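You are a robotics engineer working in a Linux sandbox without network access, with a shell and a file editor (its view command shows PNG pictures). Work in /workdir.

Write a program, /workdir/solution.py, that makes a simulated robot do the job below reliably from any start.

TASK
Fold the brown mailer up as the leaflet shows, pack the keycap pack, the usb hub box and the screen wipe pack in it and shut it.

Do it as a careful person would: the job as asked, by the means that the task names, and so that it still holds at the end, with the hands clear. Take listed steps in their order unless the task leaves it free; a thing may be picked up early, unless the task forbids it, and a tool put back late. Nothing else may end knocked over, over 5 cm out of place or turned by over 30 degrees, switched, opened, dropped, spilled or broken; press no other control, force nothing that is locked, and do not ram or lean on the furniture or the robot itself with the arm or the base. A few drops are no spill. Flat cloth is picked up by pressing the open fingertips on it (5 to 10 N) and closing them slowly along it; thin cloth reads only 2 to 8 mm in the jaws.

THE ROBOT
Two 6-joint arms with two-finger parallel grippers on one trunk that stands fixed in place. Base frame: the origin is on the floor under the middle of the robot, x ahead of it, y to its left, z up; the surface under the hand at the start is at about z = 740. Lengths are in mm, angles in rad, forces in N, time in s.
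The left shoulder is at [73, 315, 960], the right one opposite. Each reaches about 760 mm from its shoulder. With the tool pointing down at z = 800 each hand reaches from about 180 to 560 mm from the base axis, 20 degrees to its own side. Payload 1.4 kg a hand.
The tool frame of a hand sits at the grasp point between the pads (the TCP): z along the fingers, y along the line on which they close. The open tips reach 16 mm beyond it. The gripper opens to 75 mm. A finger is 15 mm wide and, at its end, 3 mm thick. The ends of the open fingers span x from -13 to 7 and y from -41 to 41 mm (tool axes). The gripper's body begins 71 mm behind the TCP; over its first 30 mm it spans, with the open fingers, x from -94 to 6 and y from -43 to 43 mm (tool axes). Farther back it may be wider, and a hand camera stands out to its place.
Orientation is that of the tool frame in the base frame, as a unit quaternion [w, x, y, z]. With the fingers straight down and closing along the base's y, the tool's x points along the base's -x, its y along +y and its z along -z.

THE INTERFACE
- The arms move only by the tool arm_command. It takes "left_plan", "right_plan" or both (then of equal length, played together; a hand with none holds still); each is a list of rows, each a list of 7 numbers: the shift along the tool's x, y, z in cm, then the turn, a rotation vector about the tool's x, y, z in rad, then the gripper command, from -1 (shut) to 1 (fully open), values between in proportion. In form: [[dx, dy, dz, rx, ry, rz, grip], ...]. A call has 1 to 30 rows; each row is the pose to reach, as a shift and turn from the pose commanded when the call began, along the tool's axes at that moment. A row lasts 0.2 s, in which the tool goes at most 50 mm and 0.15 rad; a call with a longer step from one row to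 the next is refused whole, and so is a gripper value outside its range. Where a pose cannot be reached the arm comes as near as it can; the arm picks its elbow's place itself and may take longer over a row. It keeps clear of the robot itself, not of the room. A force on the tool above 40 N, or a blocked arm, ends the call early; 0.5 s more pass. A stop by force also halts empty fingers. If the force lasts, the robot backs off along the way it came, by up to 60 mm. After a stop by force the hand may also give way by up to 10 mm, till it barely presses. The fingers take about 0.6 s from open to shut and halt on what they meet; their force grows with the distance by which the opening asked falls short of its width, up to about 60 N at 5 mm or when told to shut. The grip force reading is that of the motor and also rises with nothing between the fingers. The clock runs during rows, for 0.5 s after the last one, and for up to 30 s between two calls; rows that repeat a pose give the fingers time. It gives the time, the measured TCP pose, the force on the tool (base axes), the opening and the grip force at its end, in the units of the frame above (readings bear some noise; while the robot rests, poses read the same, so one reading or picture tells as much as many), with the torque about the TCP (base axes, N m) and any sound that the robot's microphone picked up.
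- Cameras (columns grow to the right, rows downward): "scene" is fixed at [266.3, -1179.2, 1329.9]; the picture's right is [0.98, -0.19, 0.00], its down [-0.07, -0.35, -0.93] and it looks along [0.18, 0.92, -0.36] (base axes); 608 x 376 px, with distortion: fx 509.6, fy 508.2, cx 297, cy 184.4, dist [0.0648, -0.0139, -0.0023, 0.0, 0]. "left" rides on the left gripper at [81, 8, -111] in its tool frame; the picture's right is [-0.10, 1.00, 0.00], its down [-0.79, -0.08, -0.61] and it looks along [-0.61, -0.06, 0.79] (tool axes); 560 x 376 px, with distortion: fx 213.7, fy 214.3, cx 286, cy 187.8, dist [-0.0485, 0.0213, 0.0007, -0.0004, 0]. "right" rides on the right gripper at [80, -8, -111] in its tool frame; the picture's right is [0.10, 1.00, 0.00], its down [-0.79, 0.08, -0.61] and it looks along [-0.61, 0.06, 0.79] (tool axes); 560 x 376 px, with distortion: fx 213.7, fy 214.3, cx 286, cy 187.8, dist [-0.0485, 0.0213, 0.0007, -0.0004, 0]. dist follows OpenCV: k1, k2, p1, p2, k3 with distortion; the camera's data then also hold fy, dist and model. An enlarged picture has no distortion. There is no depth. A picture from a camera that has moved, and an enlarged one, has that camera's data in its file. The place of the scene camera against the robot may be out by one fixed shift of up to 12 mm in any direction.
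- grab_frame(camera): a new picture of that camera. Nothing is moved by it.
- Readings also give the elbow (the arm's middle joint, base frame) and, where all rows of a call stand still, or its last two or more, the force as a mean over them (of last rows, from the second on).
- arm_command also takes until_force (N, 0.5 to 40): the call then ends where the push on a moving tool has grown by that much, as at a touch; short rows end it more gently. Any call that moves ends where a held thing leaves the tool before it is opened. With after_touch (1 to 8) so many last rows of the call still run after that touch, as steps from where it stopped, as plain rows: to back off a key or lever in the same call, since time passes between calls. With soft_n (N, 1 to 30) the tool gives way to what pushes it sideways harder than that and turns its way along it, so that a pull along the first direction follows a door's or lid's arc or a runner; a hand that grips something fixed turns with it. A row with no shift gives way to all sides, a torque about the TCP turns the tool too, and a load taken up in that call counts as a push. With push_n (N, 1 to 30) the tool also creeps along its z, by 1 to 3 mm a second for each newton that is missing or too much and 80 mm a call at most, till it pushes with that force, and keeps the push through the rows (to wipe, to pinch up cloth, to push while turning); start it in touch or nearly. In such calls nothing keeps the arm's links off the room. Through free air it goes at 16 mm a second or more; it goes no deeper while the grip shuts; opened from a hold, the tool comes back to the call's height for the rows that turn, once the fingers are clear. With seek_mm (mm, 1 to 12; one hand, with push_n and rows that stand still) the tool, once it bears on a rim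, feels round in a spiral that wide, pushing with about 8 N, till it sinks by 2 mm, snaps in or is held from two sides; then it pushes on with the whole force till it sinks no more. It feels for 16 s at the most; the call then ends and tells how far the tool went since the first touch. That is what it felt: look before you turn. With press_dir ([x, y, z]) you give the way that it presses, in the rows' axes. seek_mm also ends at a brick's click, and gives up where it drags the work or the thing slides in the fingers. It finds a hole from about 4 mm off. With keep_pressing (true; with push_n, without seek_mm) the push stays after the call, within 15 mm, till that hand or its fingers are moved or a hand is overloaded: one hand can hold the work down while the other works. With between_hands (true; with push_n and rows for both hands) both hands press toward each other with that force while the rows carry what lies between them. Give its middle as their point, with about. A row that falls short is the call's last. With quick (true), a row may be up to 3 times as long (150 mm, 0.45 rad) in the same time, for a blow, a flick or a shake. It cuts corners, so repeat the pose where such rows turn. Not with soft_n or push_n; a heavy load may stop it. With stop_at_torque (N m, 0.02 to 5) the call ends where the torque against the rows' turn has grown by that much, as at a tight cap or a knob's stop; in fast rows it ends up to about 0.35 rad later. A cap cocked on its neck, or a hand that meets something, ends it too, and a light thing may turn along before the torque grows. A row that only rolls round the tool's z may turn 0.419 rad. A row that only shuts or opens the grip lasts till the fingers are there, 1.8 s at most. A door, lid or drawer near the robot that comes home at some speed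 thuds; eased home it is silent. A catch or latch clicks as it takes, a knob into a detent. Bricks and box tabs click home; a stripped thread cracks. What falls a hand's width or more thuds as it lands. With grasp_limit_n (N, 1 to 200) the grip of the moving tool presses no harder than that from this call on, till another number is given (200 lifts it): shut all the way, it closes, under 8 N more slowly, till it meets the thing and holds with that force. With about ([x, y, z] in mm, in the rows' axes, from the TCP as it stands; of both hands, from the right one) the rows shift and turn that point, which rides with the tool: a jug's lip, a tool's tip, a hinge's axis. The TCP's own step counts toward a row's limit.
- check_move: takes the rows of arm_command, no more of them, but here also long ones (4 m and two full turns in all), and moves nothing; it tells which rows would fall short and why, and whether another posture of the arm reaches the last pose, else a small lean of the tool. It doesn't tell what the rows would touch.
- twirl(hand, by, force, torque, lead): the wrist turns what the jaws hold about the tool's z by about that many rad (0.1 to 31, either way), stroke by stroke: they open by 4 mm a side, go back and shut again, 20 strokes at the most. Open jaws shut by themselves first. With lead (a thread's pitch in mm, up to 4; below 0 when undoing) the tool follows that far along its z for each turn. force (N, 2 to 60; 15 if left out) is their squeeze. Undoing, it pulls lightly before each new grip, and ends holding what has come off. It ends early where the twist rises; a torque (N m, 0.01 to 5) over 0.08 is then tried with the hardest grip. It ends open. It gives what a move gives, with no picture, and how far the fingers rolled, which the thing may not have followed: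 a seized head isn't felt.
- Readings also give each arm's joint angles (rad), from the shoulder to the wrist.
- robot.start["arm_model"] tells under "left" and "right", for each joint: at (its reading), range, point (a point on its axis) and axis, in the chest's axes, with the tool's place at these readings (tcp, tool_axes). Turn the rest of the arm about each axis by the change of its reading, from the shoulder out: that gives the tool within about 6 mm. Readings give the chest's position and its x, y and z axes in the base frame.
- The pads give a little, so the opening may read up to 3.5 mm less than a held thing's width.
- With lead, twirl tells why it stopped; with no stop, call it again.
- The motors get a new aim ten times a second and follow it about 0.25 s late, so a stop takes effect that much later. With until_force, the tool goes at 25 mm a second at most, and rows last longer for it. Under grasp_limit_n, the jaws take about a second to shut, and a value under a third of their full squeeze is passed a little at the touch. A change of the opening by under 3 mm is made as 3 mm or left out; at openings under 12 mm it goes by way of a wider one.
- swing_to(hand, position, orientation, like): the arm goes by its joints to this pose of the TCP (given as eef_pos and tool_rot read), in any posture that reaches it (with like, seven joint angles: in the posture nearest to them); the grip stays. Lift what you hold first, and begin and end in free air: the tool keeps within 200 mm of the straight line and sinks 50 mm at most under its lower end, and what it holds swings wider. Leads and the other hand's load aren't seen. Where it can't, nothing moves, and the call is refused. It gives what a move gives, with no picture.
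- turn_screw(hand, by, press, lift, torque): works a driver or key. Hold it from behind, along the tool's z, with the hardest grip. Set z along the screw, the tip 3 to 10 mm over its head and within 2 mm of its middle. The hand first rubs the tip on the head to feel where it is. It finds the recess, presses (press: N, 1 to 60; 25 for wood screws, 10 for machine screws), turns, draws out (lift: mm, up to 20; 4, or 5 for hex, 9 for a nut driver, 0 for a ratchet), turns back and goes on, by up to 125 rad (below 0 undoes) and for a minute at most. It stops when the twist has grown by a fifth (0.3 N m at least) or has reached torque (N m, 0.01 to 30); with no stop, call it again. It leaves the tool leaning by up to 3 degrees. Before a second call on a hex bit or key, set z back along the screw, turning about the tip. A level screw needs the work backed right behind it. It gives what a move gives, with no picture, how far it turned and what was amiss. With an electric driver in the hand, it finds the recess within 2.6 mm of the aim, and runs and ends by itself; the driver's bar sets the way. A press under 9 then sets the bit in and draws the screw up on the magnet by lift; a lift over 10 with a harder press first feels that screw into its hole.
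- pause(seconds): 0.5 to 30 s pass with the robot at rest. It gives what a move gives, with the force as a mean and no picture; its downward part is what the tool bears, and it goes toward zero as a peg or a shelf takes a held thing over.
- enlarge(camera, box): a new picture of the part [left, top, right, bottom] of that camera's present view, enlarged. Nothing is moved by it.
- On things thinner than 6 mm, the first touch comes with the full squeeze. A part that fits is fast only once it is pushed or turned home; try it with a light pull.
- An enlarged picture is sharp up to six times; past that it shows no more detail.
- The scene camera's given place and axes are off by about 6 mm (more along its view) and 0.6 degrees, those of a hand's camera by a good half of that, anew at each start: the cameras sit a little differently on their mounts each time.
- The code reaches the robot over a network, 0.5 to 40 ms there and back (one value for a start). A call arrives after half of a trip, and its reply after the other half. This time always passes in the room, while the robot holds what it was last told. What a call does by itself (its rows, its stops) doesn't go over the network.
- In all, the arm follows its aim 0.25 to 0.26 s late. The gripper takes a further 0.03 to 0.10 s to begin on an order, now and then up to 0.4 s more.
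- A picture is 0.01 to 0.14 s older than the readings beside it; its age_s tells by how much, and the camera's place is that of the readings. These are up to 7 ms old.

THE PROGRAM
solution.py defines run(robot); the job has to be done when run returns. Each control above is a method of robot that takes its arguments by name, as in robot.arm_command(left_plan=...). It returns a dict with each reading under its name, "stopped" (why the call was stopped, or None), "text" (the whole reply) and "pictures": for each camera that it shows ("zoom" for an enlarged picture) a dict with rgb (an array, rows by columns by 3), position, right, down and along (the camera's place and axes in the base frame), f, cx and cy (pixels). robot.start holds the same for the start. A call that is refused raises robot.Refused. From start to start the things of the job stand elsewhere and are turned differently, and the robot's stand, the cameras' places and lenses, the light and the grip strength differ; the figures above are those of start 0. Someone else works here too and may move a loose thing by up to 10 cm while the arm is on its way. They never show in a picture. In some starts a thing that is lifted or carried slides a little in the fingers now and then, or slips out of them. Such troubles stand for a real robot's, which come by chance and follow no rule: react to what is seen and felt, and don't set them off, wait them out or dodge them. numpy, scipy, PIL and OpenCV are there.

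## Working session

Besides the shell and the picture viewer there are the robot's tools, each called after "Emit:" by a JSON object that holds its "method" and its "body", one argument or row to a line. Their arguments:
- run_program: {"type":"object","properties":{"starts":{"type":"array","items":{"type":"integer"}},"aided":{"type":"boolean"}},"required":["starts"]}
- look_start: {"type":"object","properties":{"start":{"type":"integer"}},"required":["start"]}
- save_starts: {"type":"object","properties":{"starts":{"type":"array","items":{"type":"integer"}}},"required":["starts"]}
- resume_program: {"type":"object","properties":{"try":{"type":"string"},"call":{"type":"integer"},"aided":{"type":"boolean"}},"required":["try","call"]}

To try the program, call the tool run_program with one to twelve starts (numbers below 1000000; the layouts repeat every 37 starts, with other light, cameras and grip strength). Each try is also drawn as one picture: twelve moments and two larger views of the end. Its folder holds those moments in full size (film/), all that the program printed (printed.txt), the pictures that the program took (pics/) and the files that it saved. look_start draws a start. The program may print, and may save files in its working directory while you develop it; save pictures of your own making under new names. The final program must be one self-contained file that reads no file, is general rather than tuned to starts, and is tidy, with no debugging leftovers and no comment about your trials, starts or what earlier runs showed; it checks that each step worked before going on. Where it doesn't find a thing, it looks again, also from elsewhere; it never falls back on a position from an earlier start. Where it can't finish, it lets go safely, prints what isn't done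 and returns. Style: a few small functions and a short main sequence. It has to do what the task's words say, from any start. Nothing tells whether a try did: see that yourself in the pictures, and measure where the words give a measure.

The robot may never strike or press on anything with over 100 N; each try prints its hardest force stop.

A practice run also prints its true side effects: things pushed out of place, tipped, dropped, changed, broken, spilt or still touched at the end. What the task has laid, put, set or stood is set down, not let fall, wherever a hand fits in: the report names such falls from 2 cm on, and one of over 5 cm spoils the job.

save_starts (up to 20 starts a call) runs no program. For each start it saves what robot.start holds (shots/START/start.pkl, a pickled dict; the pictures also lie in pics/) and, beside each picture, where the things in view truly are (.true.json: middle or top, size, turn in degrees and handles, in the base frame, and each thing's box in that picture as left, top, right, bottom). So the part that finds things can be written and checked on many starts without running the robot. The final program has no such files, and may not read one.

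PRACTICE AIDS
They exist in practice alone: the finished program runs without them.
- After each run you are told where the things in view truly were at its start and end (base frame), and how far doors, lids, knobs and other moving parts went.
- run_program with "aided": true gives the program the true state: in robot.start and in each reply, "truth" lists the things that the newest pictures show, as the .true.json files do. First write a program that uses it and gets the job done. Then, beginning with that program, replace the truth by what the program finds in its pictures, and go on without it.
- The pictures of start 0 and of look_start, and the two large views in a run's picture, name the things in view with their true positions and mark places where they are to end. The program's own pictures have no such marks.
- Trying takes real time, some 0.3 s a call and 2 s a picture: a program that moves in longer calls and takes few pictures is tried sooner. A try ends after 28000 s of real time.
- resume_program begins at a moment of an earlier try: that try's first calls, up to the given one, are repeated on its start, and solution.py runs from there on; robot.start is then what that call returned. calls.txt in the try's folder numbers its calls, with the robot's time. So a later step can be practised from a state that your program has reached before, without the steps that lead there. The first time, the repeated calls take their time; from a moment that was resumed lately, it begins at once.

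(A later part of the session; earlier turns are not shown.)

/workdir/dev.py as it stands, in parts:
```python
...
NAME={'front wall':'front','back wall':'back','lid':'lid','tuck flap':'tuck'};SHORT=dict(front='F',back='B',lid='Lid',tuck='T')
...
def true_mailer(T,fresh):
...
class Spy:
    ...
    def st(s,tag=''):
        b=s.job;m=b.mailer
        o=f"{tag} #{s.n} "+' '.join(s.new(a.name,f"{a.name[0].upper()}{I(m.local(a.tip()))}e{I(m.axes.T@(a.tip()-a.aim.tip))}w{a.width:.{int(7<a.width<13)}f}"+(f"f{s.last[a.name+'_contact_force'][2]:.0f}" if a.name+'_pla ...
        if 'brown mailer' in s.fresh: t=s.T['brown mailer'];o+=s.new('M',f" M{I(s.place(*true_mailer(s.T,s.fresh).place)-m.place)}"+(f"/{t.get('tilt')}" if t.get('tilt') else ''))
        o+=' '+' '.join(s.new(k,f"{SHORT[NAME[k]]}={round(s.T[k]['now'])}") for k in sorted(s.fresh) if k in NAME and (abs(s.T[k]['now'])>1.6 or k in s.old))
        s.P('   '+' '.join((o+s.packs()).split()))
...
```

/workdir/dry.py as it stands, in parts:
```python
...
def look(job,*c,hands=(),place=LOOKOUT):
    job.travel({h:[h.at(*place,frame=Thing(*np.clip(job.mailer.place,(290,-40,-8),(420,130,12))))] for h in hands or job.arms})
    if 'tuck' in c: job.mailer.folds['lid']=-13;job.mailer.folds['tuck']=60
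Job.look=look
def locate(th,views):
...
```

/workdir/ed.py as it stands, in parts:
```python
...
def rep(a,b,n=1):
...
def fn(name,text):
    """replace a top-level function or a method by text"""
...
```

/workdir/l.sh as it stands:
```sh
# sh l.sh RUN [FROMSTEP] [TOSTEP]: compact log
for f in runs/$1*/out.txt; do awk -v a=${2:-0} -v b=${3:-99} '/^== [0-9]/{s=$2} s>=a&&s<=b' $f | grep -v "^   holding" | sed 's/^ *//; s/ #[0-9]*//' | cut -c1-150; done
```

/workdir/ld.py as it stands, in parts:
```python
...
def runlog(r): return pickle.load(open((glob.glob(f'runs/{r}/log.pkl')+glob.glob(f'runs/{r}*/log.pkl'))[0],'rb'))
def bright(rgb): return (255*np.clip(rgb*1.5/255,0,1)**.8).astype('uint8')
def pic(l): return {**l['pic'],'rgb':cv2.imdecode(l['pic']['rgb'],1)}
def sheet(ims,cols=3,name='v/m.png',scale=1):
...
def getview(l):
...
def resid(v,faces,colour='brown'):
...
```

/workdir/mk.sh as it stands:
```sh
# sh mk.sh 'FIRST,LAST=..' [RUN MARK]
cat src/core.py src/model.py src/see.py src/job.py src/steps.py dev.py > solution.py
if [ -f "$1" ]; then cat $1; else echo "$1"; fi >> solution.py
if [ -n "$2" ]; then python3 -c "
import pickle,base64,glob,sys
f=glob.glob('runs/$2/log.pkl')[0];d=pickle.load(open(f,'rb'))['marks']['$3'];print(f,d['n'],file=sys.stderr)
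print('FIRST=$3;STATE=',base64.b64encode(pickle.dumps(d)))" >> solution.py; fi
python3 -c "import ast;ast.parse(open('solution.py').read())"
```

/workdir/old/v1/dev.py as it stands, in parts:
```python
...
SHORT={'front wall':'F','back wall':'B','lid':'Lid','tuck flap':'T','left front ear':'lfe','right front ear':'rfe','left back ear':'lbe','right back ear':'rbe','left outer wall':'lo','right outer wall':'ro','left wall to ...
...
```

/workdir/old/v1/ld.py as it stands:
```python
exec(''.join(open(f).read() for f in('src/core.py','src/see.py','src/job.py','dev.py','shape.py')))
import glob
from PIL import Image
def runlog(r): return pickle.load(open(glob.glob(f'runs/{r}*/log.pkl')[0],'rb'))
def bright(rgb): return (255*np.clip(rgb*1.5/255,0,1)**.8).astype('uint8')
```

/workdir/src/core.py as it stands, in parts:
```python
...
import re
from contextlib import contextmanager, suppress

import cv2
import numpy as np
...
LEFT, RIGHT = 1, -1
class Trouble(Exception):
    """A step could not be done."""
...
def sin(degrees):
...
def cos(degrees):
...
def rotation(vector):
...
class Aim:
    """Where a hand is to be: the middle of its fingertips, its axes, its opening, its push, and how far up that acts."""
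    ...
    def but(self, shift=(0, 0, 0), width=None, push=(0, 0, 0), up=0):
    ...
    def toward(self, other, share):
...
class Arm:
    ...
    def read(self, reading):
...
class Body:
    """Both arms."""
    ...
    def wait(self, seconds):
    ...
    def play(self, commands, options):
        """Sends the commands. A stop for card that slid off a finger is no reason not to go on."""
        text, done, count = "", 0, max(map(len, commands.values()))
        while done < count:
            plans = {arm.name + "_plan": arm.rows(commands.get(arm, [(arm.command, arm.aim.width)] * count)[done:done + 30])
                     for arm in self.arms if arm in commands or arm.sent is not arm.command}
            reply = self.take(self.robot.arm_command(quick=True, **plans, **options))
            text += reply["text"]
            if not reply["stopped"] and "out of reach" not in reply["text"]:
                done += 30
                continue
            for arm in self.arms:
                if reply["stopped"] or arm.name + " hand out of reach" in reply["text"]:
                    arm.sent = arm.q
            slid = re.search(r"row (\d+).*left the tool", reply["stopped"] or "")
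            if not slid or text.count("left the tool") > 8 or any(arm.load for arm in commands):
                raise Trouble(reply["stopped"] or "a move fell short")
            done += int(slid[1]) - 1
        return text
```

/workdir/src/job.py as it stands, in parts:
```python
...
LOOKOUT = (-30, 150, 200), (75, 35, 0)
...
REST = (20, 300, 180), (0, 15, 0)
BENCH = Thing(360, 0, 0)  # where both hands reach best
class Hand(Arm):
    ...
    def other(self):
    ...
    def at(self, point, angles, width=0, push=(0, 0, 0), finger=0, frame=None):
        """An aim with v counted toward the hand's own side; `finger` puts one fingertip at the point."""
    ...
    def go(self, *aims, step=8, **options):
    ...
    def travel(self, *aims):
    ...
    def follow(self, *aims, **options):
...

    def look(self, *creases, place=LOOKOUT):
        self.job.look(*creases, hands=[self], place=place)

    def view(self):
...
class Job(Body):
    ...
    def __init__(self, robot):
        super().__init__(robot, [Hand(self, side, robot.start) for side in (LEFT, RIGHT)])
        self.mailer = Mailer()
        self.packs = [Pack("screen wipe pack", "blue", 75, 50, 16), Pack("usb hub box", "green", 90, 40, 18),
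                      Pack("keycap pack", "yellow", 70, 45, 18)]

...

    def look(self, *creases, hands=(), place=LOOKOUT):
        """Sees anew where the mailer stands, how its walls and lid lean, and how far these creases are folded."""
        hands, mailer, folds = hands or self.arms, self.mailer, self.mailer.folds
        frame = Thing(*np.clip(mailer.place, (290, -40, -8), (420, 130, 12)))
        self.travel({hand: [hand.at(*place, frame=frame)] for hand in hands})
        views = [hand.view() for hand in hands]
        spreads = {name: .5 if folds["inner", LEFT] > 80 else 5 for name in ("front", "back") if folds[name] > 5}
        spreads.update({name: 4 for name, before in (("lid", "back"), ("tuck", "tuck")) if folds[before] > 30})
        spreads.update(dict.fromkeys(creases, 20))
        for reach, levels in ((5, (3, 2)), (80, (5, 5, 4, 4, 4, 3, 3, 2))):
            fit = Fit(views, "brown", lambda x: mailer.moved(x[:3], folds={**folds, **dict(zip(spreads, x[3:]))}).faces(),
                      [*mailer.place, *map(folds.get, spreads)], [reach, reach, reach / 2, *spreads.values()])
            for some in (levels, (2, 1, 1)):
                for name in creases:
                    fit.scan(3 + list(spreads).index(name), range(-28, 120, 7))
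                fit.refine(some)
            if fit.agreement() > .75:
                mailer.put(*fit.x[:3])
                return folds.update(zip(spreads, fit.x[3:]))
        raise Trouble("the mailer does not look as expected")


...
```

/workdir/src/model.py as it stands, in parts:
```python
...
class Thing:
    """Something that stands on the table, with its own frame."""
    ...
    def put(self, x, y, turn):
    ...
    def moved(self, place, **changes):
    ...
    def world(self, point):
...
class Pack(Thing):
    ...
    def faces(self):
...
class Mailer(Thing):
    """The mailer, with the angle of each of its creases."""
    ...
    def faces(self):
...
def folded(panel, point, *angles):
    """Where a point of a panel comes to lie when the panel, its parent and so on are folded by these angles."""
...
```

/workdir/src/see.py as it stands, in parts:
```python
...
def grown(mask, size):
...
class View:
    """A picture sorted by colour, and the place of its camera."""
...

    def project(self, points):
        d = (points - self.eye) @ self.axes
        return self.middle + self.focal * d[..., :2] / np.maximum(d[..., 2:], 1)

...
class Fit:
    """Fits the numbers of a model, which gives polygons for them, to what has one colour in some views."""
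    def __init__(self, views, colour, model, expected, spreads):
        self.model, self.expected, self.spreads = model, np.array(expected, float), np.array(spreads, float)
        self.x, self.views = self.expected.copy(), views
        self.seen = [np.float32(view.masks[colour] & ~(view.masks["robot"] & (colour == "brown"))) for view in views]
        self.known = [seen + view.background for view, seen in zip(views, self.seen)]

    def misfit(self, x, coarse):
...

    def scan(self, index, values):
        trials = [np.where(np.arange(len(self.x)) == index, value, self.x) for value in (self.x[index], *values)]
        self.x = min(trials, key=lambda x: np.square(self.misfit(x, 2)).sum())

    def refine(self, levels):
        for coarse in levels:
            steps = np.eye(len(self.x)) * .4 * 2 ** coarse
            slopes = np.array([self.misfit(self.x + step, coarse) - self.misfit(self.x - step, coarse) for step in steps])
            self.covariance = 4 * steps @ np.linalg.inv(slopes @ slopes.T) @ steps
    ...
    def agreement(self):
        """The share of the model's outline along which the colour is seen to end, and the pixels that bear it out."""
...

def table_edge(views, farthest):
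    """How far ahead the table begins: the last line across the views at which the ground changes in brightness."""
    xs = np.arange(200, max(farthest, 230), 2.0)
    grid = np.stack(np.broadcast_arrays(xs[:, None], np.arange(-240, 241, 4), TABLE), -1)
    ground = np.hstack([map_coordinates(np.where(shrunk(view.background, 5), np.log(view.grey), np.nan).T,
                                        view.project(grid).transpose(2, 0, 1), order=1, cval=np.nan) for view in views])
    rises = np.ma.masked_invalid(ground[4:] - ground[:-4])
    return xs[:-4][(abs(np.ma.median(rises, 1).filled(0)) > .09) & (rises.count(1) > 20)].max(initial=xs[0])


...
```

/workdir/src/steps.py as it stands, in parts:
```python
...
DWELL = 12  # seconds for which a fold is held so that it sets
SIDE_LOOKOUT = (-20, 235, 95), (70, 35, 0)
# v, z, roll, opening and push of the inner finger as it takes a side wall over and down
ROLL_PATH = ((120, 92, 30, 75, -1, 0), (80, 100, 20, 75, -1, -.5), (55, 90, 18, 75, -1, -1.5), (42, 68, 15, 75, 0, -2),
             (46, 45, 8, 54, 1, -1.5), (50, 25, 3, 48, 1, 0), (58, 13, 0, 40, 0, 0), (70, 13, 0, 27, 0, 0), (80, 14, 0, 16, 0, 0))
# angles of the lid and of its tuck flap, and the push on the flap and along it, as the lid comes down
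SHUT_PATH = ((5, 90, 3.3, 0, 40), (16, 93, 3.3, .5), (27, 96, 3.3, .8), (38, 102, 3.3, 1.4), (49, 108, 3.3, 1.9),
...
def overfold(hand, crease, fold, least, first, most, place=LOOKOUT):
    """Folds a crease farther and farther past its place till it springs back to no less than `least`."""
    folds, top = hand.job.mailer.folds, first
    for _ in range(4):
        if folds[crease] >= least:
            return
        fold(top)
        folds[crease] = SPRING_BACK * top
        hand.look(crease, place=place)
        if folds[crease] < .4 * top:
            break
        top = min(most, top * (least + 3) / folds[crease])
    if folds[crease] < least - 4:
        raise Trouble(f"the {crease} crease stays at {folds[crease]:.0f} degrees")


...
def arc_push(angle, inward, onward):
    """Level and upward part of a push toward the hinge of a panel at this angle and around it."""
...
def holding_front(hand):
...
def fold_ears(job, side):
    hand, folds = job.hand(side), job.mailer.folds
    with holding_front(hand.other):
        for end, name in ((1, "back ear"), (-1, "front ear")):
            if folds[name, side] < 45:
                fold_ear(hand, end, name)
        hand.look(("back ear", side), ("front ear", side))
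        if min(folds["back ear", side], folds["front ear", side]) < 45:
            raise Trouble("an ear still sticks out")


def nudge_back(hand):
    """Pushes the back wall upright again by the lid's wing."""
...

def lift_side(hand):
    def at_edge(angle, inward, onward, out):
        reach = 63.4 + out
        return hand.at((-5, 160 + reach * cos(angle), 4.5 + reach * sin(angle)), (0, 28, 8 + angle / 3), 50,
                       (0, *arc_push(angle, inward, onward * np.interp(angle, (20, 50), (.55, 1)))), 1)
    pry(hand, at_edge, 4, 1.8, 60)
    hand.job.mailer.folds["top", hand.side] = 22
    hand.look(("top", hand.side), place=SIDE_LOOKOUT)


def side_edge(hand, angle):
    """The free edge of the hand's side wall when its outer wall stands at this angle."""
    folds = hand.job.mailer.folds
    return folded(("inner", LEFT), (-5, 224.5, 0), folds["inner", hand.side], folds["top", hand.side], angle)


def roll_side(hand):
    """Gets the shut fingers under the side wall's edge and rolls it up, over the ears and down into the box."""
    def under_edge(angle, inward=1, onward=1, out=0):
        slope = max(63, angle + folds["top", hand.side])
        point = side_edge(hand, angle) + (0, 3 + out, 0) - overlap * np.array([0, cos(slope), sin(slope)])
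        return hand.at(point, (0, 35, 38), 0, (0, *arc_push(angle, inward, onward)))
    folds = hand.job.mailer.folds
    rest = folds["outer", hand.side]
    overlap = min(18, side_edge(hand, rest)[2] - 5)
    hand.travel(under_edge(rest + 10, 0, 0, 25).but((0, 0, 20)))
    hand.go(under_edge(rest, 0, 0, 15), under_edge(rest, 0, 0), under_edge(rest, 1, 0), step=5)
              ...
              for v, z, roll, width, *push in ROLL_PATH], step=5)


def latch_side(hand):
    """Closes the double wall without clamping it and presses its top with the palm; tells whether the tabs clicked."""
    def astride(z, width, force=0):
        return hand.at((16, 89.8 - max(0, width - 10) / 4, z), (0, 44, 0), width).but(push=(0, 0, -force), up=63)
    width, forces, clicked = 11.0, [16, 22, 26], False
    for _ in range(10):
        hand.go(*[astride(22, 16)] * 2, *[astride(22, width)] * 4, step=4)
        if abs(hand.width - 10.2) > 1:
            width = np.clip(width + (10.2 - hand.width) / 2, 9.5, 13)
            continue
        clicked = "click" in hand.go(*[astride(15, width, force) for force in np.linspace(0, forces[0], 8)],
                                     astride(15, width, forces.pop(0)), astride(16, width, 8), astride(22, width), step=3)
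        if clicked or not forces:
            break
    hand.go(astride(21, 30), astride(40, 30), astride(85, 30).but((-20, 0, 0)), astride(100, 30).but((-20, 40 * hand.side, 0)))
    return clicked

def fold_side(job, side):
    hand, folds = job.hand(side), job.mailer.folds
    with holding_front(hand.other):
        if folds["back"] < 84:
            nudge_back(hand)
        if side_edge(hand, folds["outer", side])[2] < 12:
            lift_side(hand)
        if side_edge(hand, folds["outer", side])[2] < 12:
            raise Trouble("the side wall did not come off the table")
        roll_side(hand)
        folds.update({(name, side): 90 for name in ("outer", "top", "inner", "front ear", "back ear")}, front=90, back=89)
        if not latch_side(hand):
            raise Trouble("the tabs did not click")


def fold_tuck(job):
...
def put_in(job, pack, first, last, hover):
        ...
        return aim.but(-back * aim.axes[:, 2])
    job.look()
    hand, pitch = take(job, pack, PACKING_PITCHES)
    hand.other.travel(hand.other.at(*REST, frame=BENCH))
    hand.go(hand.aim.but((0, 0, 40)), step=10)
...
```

```bash
cd /workdir && cp -r src old/v2 && cat > e.py <<'EOF'
from ed import *
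fn('lift_side','''
def tip_sideways(hand):
    """Rolls the box by its front wall onto the far side wall, which bends that wall's crease."""
    def rolled(angle):
        turn = rotation(np.radians(angle) * hand.side * hand.job.mailer.axes[:, 0])
        return Aim(hinge + turn @ (hold.tip - hinge), turn @ hold.axes, 0, (0, 0, -1))
    hold, hinge = hand.aim, hand.job.mailer.world((0, -93.3 * hand.side, 0))
    hand.other.rest()
    hand.go(*map(rolled, (0, *range(0, 51, 5))))
    hand.job.wait(5)
    hand.go(*map(rolled, range(50, -1, -5)), rolled(0).toward(hold, .4), hold)
''')
fn('latch_side','''
def latch_side(hand):
    """Bears on the double wall with the palm and pinches its tabs over their slots; tells whether they clicked in."""
    def astride(z, width, force=0):
        return hand.at((16, 89.8 - max(0, width - 10) / 4, z), (0, 44, 0), width).but(push=(0, 0, -force), up=63)
    for force in (14, 18, 22):
        heard = hand.go(*[astride(22, 16)] * 2, *[astride(22, 12)] * 3, *[astride(15, 12, push) for push in (0, 2, 4, 6)],
                        *[astride(15, 0, push) for push in (6, 6, 6, 6, 10, force)], step=3)
        heard += hand.go(*[astride(15, 10.5, force)] * 4, *[astride(15, 10.5, push) for push in (19, 22, 22, 12)],
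                         astride(22, 10.5), step=3)
        if "click" in heard:
            break
    hand.go(astride(21, 30), astride(40, 30), astride(85, 30).but((-20, 0, 0)), astride(100, 30).but((-20, 40 * hand.side, 0)))
    return "click" in heard
''')
fn('roll_side','''
def raise_side(hand):
    """Gets the shut fingers under the side wall's edge and lifts it half way."""
    def edge(angle):
        return folded(("inner", LEFT), (-5, 224.5, 0), folds["inner", hand.side], folds["top", hand.side], angle)

    def under_edge(angle, inward=1, onward=1, out=0):
        point = edge(angle) + (0, 3 + out, 0) - min(18, edge(rest)[2] - 5) * np.array([0, cos(63), sin(63)])
        return hand.at(point, (0, 35, 38), 0, (0, *arc_push(angle, inward, onward)))
    folds = hand.job.mailer.folds
    rest = folds["outer", hand.side]
    if edge(rest)[2] < 15:
        raise Trouble("the side wall did not come off the table")
    hand.travel(under_edge(rest + 10, 0, 0, 30).but((0, 0, 20)))
    hand.follow(under_edge(rest, 0, 0, 20), under_edge(rest, 0, 0, 5), under_edge(rest, 0, 0), most=8)
    hand.go(*[under_edge(angle) for angle in np.linspace(rest, 45, 3)], step=5)
    hand.trim[:] = 0


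def roll_side(hand):
    """Rolls the side wall up, over the ears and down into the box."""
    def aims(path):
        return [hand.at((np.interp(z, (25, 88), (12, 5)), v, z), (0, 40, roll), width, (0, *push), -1)
                for v, z, roll, width, *push in path]
    folds = hand.job.mailer.folds
    if folds["top", hand.side] + folds["inner", hand.side] < 60:
        raise_side(hand)
        hand.go(*aims(ROLL_PATH), step=5)
    else:
        hand.travel(*aims(REROLL_PATH[:1]))
        hand.go(*aims(REROLL_PATH), step=5)
''')
fn('side_edge','')
fn('fold_side','''
def fold_side(job, side):
    hand, folds = job.hand(side), job.mailer.folds
    job.unsure = [(name, side) for name in ("outer", "top", "inner")]
    with holding_front(hand.other):
        if folds["outer", side] < 10:
            tip_sideways(hand.other)
            hand.look(("outer", side))
        if folds["back"] < 84:
            nudge_back(hand)
        roll_side(hand)
        folds.update({(name, side): 90 for name in ("outer", "top", "inner", "front ear", "back ear")}, front=90, back=89)
        if not latch_side(hand):
            raise Trouble("the tabs did not click")
''')
rep("SIDE_LOOKOUT = (-20, 235, 95), (70, 35, 0)\n","")
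rep("# angles of the lid and","REROLL_PATH = ((110, 120, 30, 75, 0, 0), (105, 85, 30, 75, 0, 0), (55, 88, 28, 75, -1, 0)) + ROLL_PATH[3:]\n# angles of the lid and")
rep("hand.other.travel(hand.other.at(*REST, frame=BENCH))","hand.other.rest()")
rep('''    def look(self, *creases, place=LOOKOUT):''','''    def rest(self):
        self.travel(self.at(*REST, frame=BENCH))

    def look(self, *creases, place=LOOKOUT):''')
rep("        self.mailer = Mailer()\n","        self.mailer, self.unsure = Mailer(), []\n")
rep('''                job.look()
            return step(job, *arguments)''','''                job.look(*job.unsure)
            return step(job, *arguments)''')
rep('''    folds, top = hand.job.mailer.folds, first
''','''    folds, top, hand.job.unsure = hand.job.mailer.folds, first, [crease]
''')
rep('''    hand, folds = job.hand(side), job.mailer.folds
    with holding_front(hand.other):
        for end''','''    hand, folds = job.hand(side), job.mailer.folds
    job.unsure = [("back ear", side), ("front ear", side)]
    with holding_front(hand.other):
        for end''')
rep('''        hand.look(("back ear", side), ("front ear", side))
        if min(folds["back ear", side], folds["front ear", side]) < 45:''','''        hand.look(*job.unsure)
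        if min(map(folds.get, job.unsure)) < 45:''')
rep('''            for some in (levels, (2, 1, 1)):
                for name in creases:
                    fit.scan(3 + list(spreads).index(name), range(-28, 120, 7))
''','''            indices = [3 + list(spreads).index(name) for name in creases]
            for some in (levels, (2, 1, 1)):
                fit.scan(indices, product(range(0, 100, 23), repeat=len(indices)))
                for index in indices:
                    fit.scan(index, range(-28, 120, 7))
''')
rep("from contextlib import contextmanager, suppress\n","from contextlib import contextmanager, suppress\nfrom itertools import product\n")
fn('Fit.scan','''
    def scan(self, index, values):
        trials = [self.x]
        for value in values:
            trials.append(self.x.copy())
            trials[-1][index] = value
        self.x = min(trials, key=lambda x: np.square(self.misfit(x, 2)).sum())
''')
rep("\n\n\n\n\ndef raise_side","\n\n\ndef raise_side")
EOF
python3 e.py && sed -i "s/    if 'tuck' in c:/    for k in c:\n        if k[0]=='outer': job.mailer.folds[k]=20\n    if 'tuck' in c:/" dry.py && python3 dry.py '[17]' 9 10 | cut -c1-200; sh mk.sh "LAST=10;TRIES=1" 077_start17 9
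```

```text
start 17
  tip_sideways:206 fold_side:263 22 {'ease': (-9.39, '[0 0 0 0 0 0 0 0 0 0 0 9]')}
  tip_sideways:208 fold_side:263 23 {'room1': (0.06, [-0.99, 0.91, -0.66, 1.48, 0.07, 0.57], 2), 'ease': (-9.39, '[9 0 0 0 0 0 0 0 0 0 0 0 0]')}
  latch_side:250 fold_side:269 11 {'trunk': (2.12,)}
runs/077_start17/log.pkl 304
```

Emit:
{"method": "resume_program", "body": {
  "try": "077_start17",
  "call": 304,
  "aided": true
}}

```text
start 17: the program ran to its end; ended at 738 s after 66 calls; force stops 0; side effects: none; picture: runs/078_start17/film.png
truly, at the start (base frame, mm): brown mailer middle [300.0, -132.0, 741.0], turned -70.0 degrees; keycap pack middle [249.0, 213.0, 749.0], turned 20.0 degrees; brown mailer inside top [304.0, -131.0, 743.0], turned -70.0 degrees; usb hub box middle [436.0, 147.0, 749.0], turned 71.0 degrees; screen wipe pack middle [332.0, -454.0, 748.0], turned 136.0 degrees; brown mailer right wall top middle [354.0, -283.0, 741.0], turned to 0.0 degrees (shut 90.0, open 0.0); brown mailer right inner wall middle [366.0, -315.0, 741.0], turned to 0.0 degrees (shut 90.0, open 0.0); brown mailer left wall top middle [245.0, 18.0, 741.0], turned to 0.0 degrees (shut 90.0, open 0.0); brown mailer left outer wall middle [257.0, -15.0, 741.0], turned to -0.0 degrees (shut 90.0, open 0.0); brown mailer left inner wall middle [234.0, 50.0, 741.0], turned to 0.0 degrees (shut 90.0, open 0.0); brown mailer right outer wall middle [342.0, -250.0, 741.0], turned to -0.0 degrees (shut 90.0, open 0.0); brown mailer left back ear middle [342.0, 5.0, 741.0], turned to 0.0 degrees (shut 90.0, open 0.0); brown mailer right back ear middle [420.0, -211.0, 741.0], turned to 0.0 degrees (shut 90.0, open 0.0); brown mailer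 right front ear middle [257.0, -270.0, 741.0], turned to -0.0 degrees (shut 90.0, open 0.0); brown mailer left front ear middle [179.0, -54.0, 741.0], turned to -0.0 degrees (shut 90.0, open 0.0); brown mailer left lid wing middle [428.0, 26.0, 741.0], turned to 0.0 degrees (shut 90.0, open 0.0)
truly, at the end (base frame, mm): brown mailer middle [370.0, -12.0, 741.0], turned -89.0 degrees; keycap pack middle [302.0, 312.0, 749.0], turned -55.0 degrees; brown mailer inside top [374.0, -11.0, 743.0], turned -89.0 degrees; usb hub box middle [481.0, 289.0, 749.0], turned -10.0 degrees; screen wipe pack middle [332.0, -454.0, 748.0], turned 136.0 degrees; brown mailer left wall top middle [368.0, 79.0, 805.0], turned to 88.6 degrees (shut 90.0, open 0.0); brown mailer left lid wing middle [418.0, 95.0, 859.0], turned to 1.1 degrees (shut 90.0, open 0.0); brown mailer right wall top middle [372.0, -102.0, 805.0], turned to 89.2 degrees (shut 90.0, open 0.0); brown mailer left outer wall middle [368.0, 82.0, 773.0], turned to 89.6 degrees (shut 90.0, open 0.0); brown mailer left inner wall middle [368.0, 75.0, 774.0], turned to 90.8 degrees (shut 90.0, open 0.0); brown mailer left front ear middle [337.0, 78.0, 771.0], turned to 89.5 degrees (shut 90.0, open 0.0); brown mailer right inner wall middle [371.0, -98.0, 774.0], turned to 90.2 degrees (shut 90.0, open 0.0); brown mailer right outer wall middle [372.0, -105.0, 773.0], turned to 89.6 degrees (shut 90.0, open 0.0); brown mailer front wall middle [314.0, -13.0, 773.0], turned to 90.8 degrees (shut 90.0, open 0.0); brown mailer left back ear middle [400.0, 79.0, 772.0], turned to 89.5 degrees (shut 90.0, open 0.0); brown mailer right lid wing middle [423.0, -116.0, 859.0], turned to 1.0 degrees (shut 90.0, open 0.0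)
truly, parts that move: brown mailer right wall top turns from 90 (shut) to 0 (open) degrees: 0 at the start, -0.3 to 95.9 on the way, 89.2 at the end; brown mailer right inner wall turns from 90 (shut) to 0 (open) degrees: 0 at the start, 0 to 110.4 on the way, 90.2 at the end; brown mailer left wall top turns from 90 (shut) to 0 (open) degrees: 0 at the start, 0 to 98.5 on the way, 88.6 at the end; brown mailer left outer wall turns from 90 (shut) to 0 (open) degrees: -0 at the start, -0 to 90 on the way, 89.6 at the end; brown mailer left inner wall turns from 90 (shut) to 0 (open) degrees: 0 at the start, 0 to 109 on the way, 90.8 at the end; brown mailer right outer wall turns from 90 (shut) to 0 (open) degrees: -0 at the start, -0.1 to 90.4 on the way, 89.6 at the end; brown mailer left back ear turns from 90 (shut) to 0 (open) degrees: 0 at the start, -14.6 to 144.5 on the way, 89.5 at the end; brown mailer right back ear turns from 90 (shut) to 0 (open) degrees: 0 at the start, -14.6 to 145.9 on the way, 89.5 at the end
```

```bash
cd /workdir && sh l.sh 078 9 10 | grep -v "held thing" | cut -c1-140
```

```text
== 9 roll the side walls in call 304 t=576
look r [373 2 1] a=0.97 err[-1.2 1.1 0. ] F=88(88) B=69(69) Lid=7(7) lfe=85(85) lbe=85(86) rfe=85(87) rbe=85(87)
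rest L[-59 56 42]e[0 3 -1]w3 R[1 -303 179]e[-2 0 -1]w0 M[1 -1 0] rbe=87
tip_sideways L[-61 -38 138]e[-3 -6 -2]w3 R[1 -303 179]e[-2 -1 -1]w0 M[-2 -50 4]/41 rfe=86
wait L[-62 -38 138]e[-3 -6 -2]w3 M[-3 -50 4]/41
tip_sideways L[-65 57 40]e[-7 3 -3]w3f23 M[-7 -3 -1] B=70 F=90 rbe=86
look r [367 -1 0] a=0.97 err[ 0.5 -0.2 -0.2] F=90(90) B=70(70) Lid=6(7) ro=18(0)
nudge_back L[-59 60 40]e[-6 3 -3]w3 R[113 -170 123]e[1 0 -2]w0 M[-1 0 0]
nudge_back L[-59 59 40]e[-6 3 -3]w3 R[22 -170 151]e[2 0 1]w0 B=86
look r [367 0 0] a=0.97 err[ 0.4 1. -0.1] F=90(90) B=86(86) Lid=6(7) ro=18(0)
raise_side L[-59 58 40]e[-6 3 -3]w3 R[-7 -234 64]e[-2 1 -1]w0 M[0 -1 0] ro=16
raise_side R[-6 -218 21]e[-1 -5 -4]w0 B=85 ro=15
raise_side L[-59 58 40]e[-5 3 -3]w3 R[0 -179 83]e[5 3 6]w0 M[1 -1 0] F=91 ri=8 ro=40 rt=8
roll_side L[-60 59 40]e[-7 4 -3]w3f22 R[16 -89 20]e[4 -1 6]w17 B=86 F=90 rbe=89 rfe=90 ri=98 ro=89 rt=73
latch_side L[-60 58 40]e[-7 3 -3]w3 R[16 -93 15]e[0 -3 0]w8.3f21 M[1 -1 1] rbe=90 ri=110 ro=90 rt=70
latch_side R[15 -93 18]e[-1 -3 -4]w10.6 M[1 -1 0]/1 F=91 rt=69
latch_side R[18 -95 15]e[2 -5 0]w8.3f22 M[1 -1 0] F=90 rt=70
latch_side L[-61 58 40]e[-8 3 -3]w3 R[12 -93 20]e[-4 -3 -2]w10.2 M[-1 -2 -1]/1 F=91 ri=108 rt=72
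! 338 heard: click, click
latch_side L[-60 58 40]e[-7 3 -3]w3 R[13 -96 11]e[-3 -6 -4]w8.6f25 M[-1 -2 -1] B=85 F=90 ri=99 rt=82
latch_side L[-61 58 40]e[-7 3 -3]w3 R[12 -94 16]e[-4 -5 -6]w10.4 B=88 F=91 ri=90 rt=90
latch_side R[-4 -125 100]e[0 0 0]w30 rt=89
== 10 roll the side walls in call 341 t=668
look l [369 2 1] a=0.94 err[1.4 2.2 0.7] F=91(91) B=91(88) Lid=2(7) rfe=90(90) rbe=90(90) ro=90(90) rt=90(89) ri=90(90)
rest L[16 299 178]e[-3 1 -2]w0 R[-57 -57 42]e[0 -1 -1]w3 M[-1 -2 -1]
tip_sideways L[15 299 177]e[-4 2 -3]w0 R[-56 29 139]e[1 -2 -3]w3 M[3 36 -5]/44 F=90 lfe=86
wait R[-56 29 139]e[0 -1 -3]w3
tip_sideways R[-56 -59 42]e[1 -3 -1]w3f19 M[2 -5 -1] lfe=85
look l [370 -2 1] a=0.93 err[0.2 1. 0.6] F=88(91) B=91(88) Lid=2(7) lo=19(0)
raise_side L[-13 241 63]e[-8 7 -4]w0 R[-57 -55 42]e[1 -3 -1]w3 M[0 -1 -1] F=91 lo=17
raise_side L[-6 216 24]e[-1 3 -2]w0
raise_side L[3 179 83]e[8 -3 6]w0 lfe=86 li=6 lo=41 lt=7
roll_side L[11 89 14]e[-1 1 0]w16 R[-56 -55 42]e[1 -3 -1]w3f22 M[1 -2 -1] lbe=90 lfe=90 li=106 lo=90 lt=70
latch_side L[14 90 15]e[-2 0 0]w8.3f18 R[-54 -56 41]e[3 -4 -2]w3f21 M[1 -1 -1] B=87 li=109 lt=71
! 368 heard: click, click
latch_side L[12 91 18]e[-4 1 -4]w10.2 R[-55 -56 42]e[3 -4 -1]w3 M[0 -1 -1] B=89 li=91 lt=90
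latch_side L[-4 123 102]e[0 -2 2]w30 R[-55 -56 42]e[3 -3 -1]w3 lt=89
== END call 370 t=738
```

```bash
cd /workdir && cat > e.py <<'EOF'
from ed import *
fn('latch_side','''
def latch_side(hand):
    """Pinches the double wall lightly, so that its tabs stand over their slots, and presses them home with the palm."""
    def astride(z, width, force=0):
        return hand.at((16, 89.8 - max(0, width - 10) / 4, z), (0, 44, 0), width).but(push=(0, 0, -force), up=63)
    for pinch in (0, 10.3, 0, 9.5, 0):
        heard = hand.go(*[astride(24, 18)] * 3, *[astride(z, pinch) for z in np.linspace(24, 15, 7)], step=3, grasp_limit_n=4)
        heard += hand.go(*[astride(15, pinch, force) for force in (2, 4, 6, 8, 10, 12, 14, 14)])
        heard += hand.go(*[astride(15, 14, force) for force in (12, 12, 12, 15, 18, 21, 12)], astride(22, 14), step=3,
                         grasp_limit_n=200)
        if "click" in heard:
            break
    hand.go(astride(21, 30), astride(40, 30), astride(85, 30).but((-14, 0, 0)), astride(100, 30).but((-14, 40 * hand.side, 0)))
    if "click" not in heard:
        raise Trouble("the tabs did not click")
''')
rep('''        if not latch_side(hand):
            raise Trouble("the tabs did not click")
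''','''        latch_side(hand)
''')
rep('''    hand.go(*map(rolled, (0, *range(0, 51, 5))))
    hand.job.wait(5)
    hand.go(*map(rolled, range(50, -1, -5)), rolled(0).toward(hold, .4), hold)
''','''    hand.go(*map(rolled, np.linspace(0, 47, 11)))
    hand.job.wait(8)
    hand.go(*map(rolled, np.linspace(47, 4, 10)))
    hand.follow(rolled(2), rolled(0), most=5)
    hand.go(rolled(0).toward(hold, .4), hold)
''')
rep('''            text += reply["text"]
''','''            text, options = text + reply["text"], {}
''')
rep('''f"{SHORT[NAME[k]]}={round(s.T[k]['now'])}")''','''f"{SHORT[NAME[k]]}={round(s.T[k]['now'],1 if tag=='latch_side' and 'wall' in k and k[0] in 'lr' else None)}")''')
EOF
python3 e.py && cat > t15.py <<'EOF'
exec(open('ld.py').read())
d=runlog('077_start22');L=[l for l in d['log'] if l['n']>355 and l['cam']=='left']
print([(l['n'],l['cam']) for l in L])
ims=[]
Body.wait=lambda *a:None
for l in (L[0],L[5]):
    v,b,h=getview(l);ims+=[bright(pic(l)['rgb']),resid(v,b.mailer.faces())]
sheet(ims,2)
EOF
python3 t15.py
```

```text
[(364, 'left'), (374, 'left'), (382, 'left'), (393, 'left'), (403, 'left'), (411, 'left'), (422, 'left'), (432, 'left'), (454, 'left'), (465, 'left'), (475, 'left')]
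```

View /workdir/v/m.png

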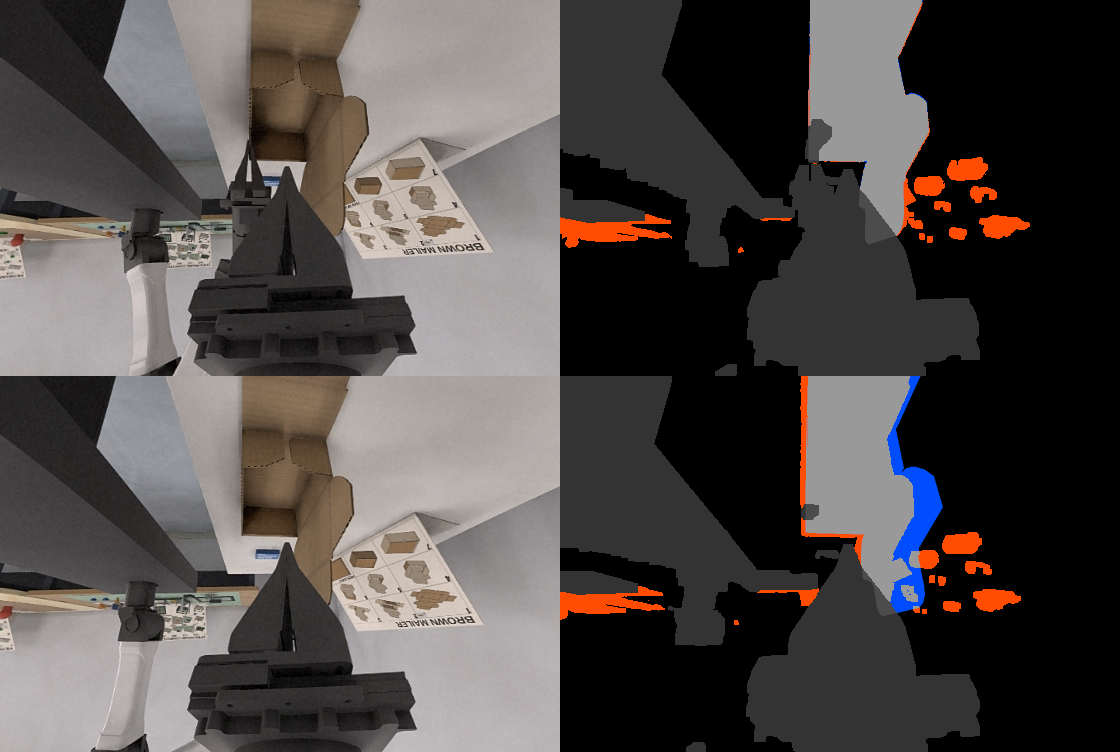

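```bash
cd /workdir && cat > e.py <<'EOF'
from ed import *
fn('Job.look','''
    def look(self, *creases, hands=(), place=LOOKOUT):
        frame = Thing(*np.clip(self.mailer.place, (290, -40, -8), (420, 130, 12)))
        self.travel({hand: [hand.at(*place, frame=frame)] for hand in hands or self.arms})
        fit_mailer(self.mailer, [hand.view() for hand in hands or self.arms], creases)
''')
rep('''def table_edge(''','''def fit_mailer(mailer, views, creases):
    """Sees anew where the mailer stands, how its walls and lid lean, and how far these creases are folded."""
    folds = mailer.folds
    spreads = {name: .3 if folds["inner", LEFT] > 80 else 5 for name in ("front", "back") if folds[name] > 5}
    spreads.update({name: 4 for name, before in (("lid", "back"), ("tuck", "tuck")) if folds[before] > 30})
    spreads.update(dict.fromkeys(creases, 20))
    indices = [3 + list(spreads).index(name) for name in creases]
    for reach, levels in ((5, (3, 2)), (80, (5, 5, 4, 4, 4, 3, 3, 2))):
        fit = Fit(views, "brown", lambda x: mailer.moved(x[:3], folds={**folds, **dict(zip(spreads, x[3:]))}).faces(),
                  [*mailer.place, *map(folds.get, spreads)], [reach, reach, reach / 2, *spreads.values()])
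        for some in (levels, (2, 1, 1)):
            fit.scan(indices, product(range(0, 100, 23), repeat=len(indices)))
            for index in indices:
                fit.scan(index, range(-28, 120, 7))
            fit.refine(some)
        if fit.agreement() > .75:
            mailer.put(*fit.x[:3])
            return folds.update(zip(spreads, fit.x[3:]))
    raise Trouble("the mailer does not look as expected")


def table_edge(''')
rep('''        self.seen = [np.float32(view.masks[colour] & ~(view.masks["robot"] & (colour == "brown"))) for view in views]
''','''        self.seen = [np.float32(view.card() if colour == "brown" else view.masks[colour]) for view in views]
''')
rep('''    def project(self, points):''','''    def card(self):
        """What is brown, but for small patches, such as the leaflet's drawings, and all that lies close to them."""
        _, labels, stats, _ = cv2.connectedComponentsWithStats(np.uint8(self.masks["brown"]))
        small = (stats[:, 4] > 25) & (stats[:, 4] < min(2500, .2 * stats[1:, 4].max(initial=0)))
        return self.masks["brown"] & ~self.masks["robot"] & ~grown(small[labels] & ~self.masks["robot"], GROW)

    def project(self, points):''')
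EOF
python3 e.py && cat > t18.py <<'EOF'
import sys
exec(open('ld.py').read())
Body.wait=lambda *a:None
card=View.card;AG=[0]
def ag(f,_=Fit.agreement): AG[0]=_(f);return AG[0]
Fit.agreement=ag
def cases(r,lo=0,hi=999):
    d=runlog(r)
    for n,c,k in d['looks']:
        L=[l for l in d['log'] if l['n']<=n and l['cam']!='scene'][-k:]
        if lo<n<hi:
            V=[getview(l) for l in L];yield n,c,[v[0] for v in V],V[-1][1],true_mailer(L[-1]['T'],L[-1]['fresh'])
if __name__=='__main__':
  for r,hi in(('077_start22',435),('077_start17',335),('077_start14',999),('077_start27',430)):
    E={g:[] for g in(0,1,45)}
    for n,c,V,b,t in cases(r,150,hi):
        for GROW in E:
            View.card=card if GROW else lambda v:v.masks['brown']&~v.masks['robot']
            m=copy.deepcopy(b.mailer)
            try: fit_mailer(m,V,c)
            except Trouble: print('fail',r,n,GROW)
            E[GROW].append([m.folds[k]-t.folds[k] for k in('front','back','lid','tuck')]+[100-100*AG[0]])
    for g,e in E.items(): print(r,g,len(e),'rms',np.sqrt(np.mean(np.square(e),0)),'max',abs(np.array(e)).max(0))
EOF
time python3 t18.py
```

```text
077_start22 0 24 rms [1.2 2.4 4.8 0.  7.5] max [ 3.5  8.9 13.6  0.  13. ]
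077_start22 1 24 rms [1.  1.7 3.8 0.  6.9] max [ 3.6  5.2  9.6  0.  12.9]
077_start22 45 24 rms [1.  1.5 2.1 0.  4.4] max [3.6 4.7 6.3 0.  7.8]
077_start17 0 15 rms [0.5 1.4 1.7 0.  4.8] max [1.2 3.6 3.8 0.  8.1]
077_start17 1 15 rms [0.5 1.4 1.6 0.  4.7] max [1.2 3.9 4.2 0.  8.1]
077_start17 45 15 rms [0.5 1.3 1.5 0.  4.7] max [1.2 3.2 3.2 0.  8.1]
077_start14 0 26 rms [1.1 0.9 1.5 1.6 5.3] max [2.2 2.7 4.6 4.9 9.8]
077_start14 1 26 rms [1.1 0.9 1.6 1.5 5.2] max [2.2 2.7 4.6 4.9 9.7]
077_start14 45 26 rms [1.1 0.9 1.4 1.5 4.2] max [2.2 2.7 4.6 4.9 8.6]
077_start27 0 25 rms [1.5 1.2 1.4 0.  5.4] max [ 3.9  2.8  2.7  0.  12.5]
077_start27 1 25 rms [1.7 1.1 1.3 0.  5.4] max [ 5.1  2.3  2.7  0.  12.5]
077_start27 45 25 rms [1.2 1.1 1.4 0.  4.9] max [ 2.6  2.3  2.8  0.  12.5]
real	1m40.020s
user	1m57.055s
sys	0m21.683s
```

```bash
cd /workdir && sed -i 's/, GROW)/, 45)/' src/see.py && sh mk.sh "LAST=17"
```

```text
(no output)
```

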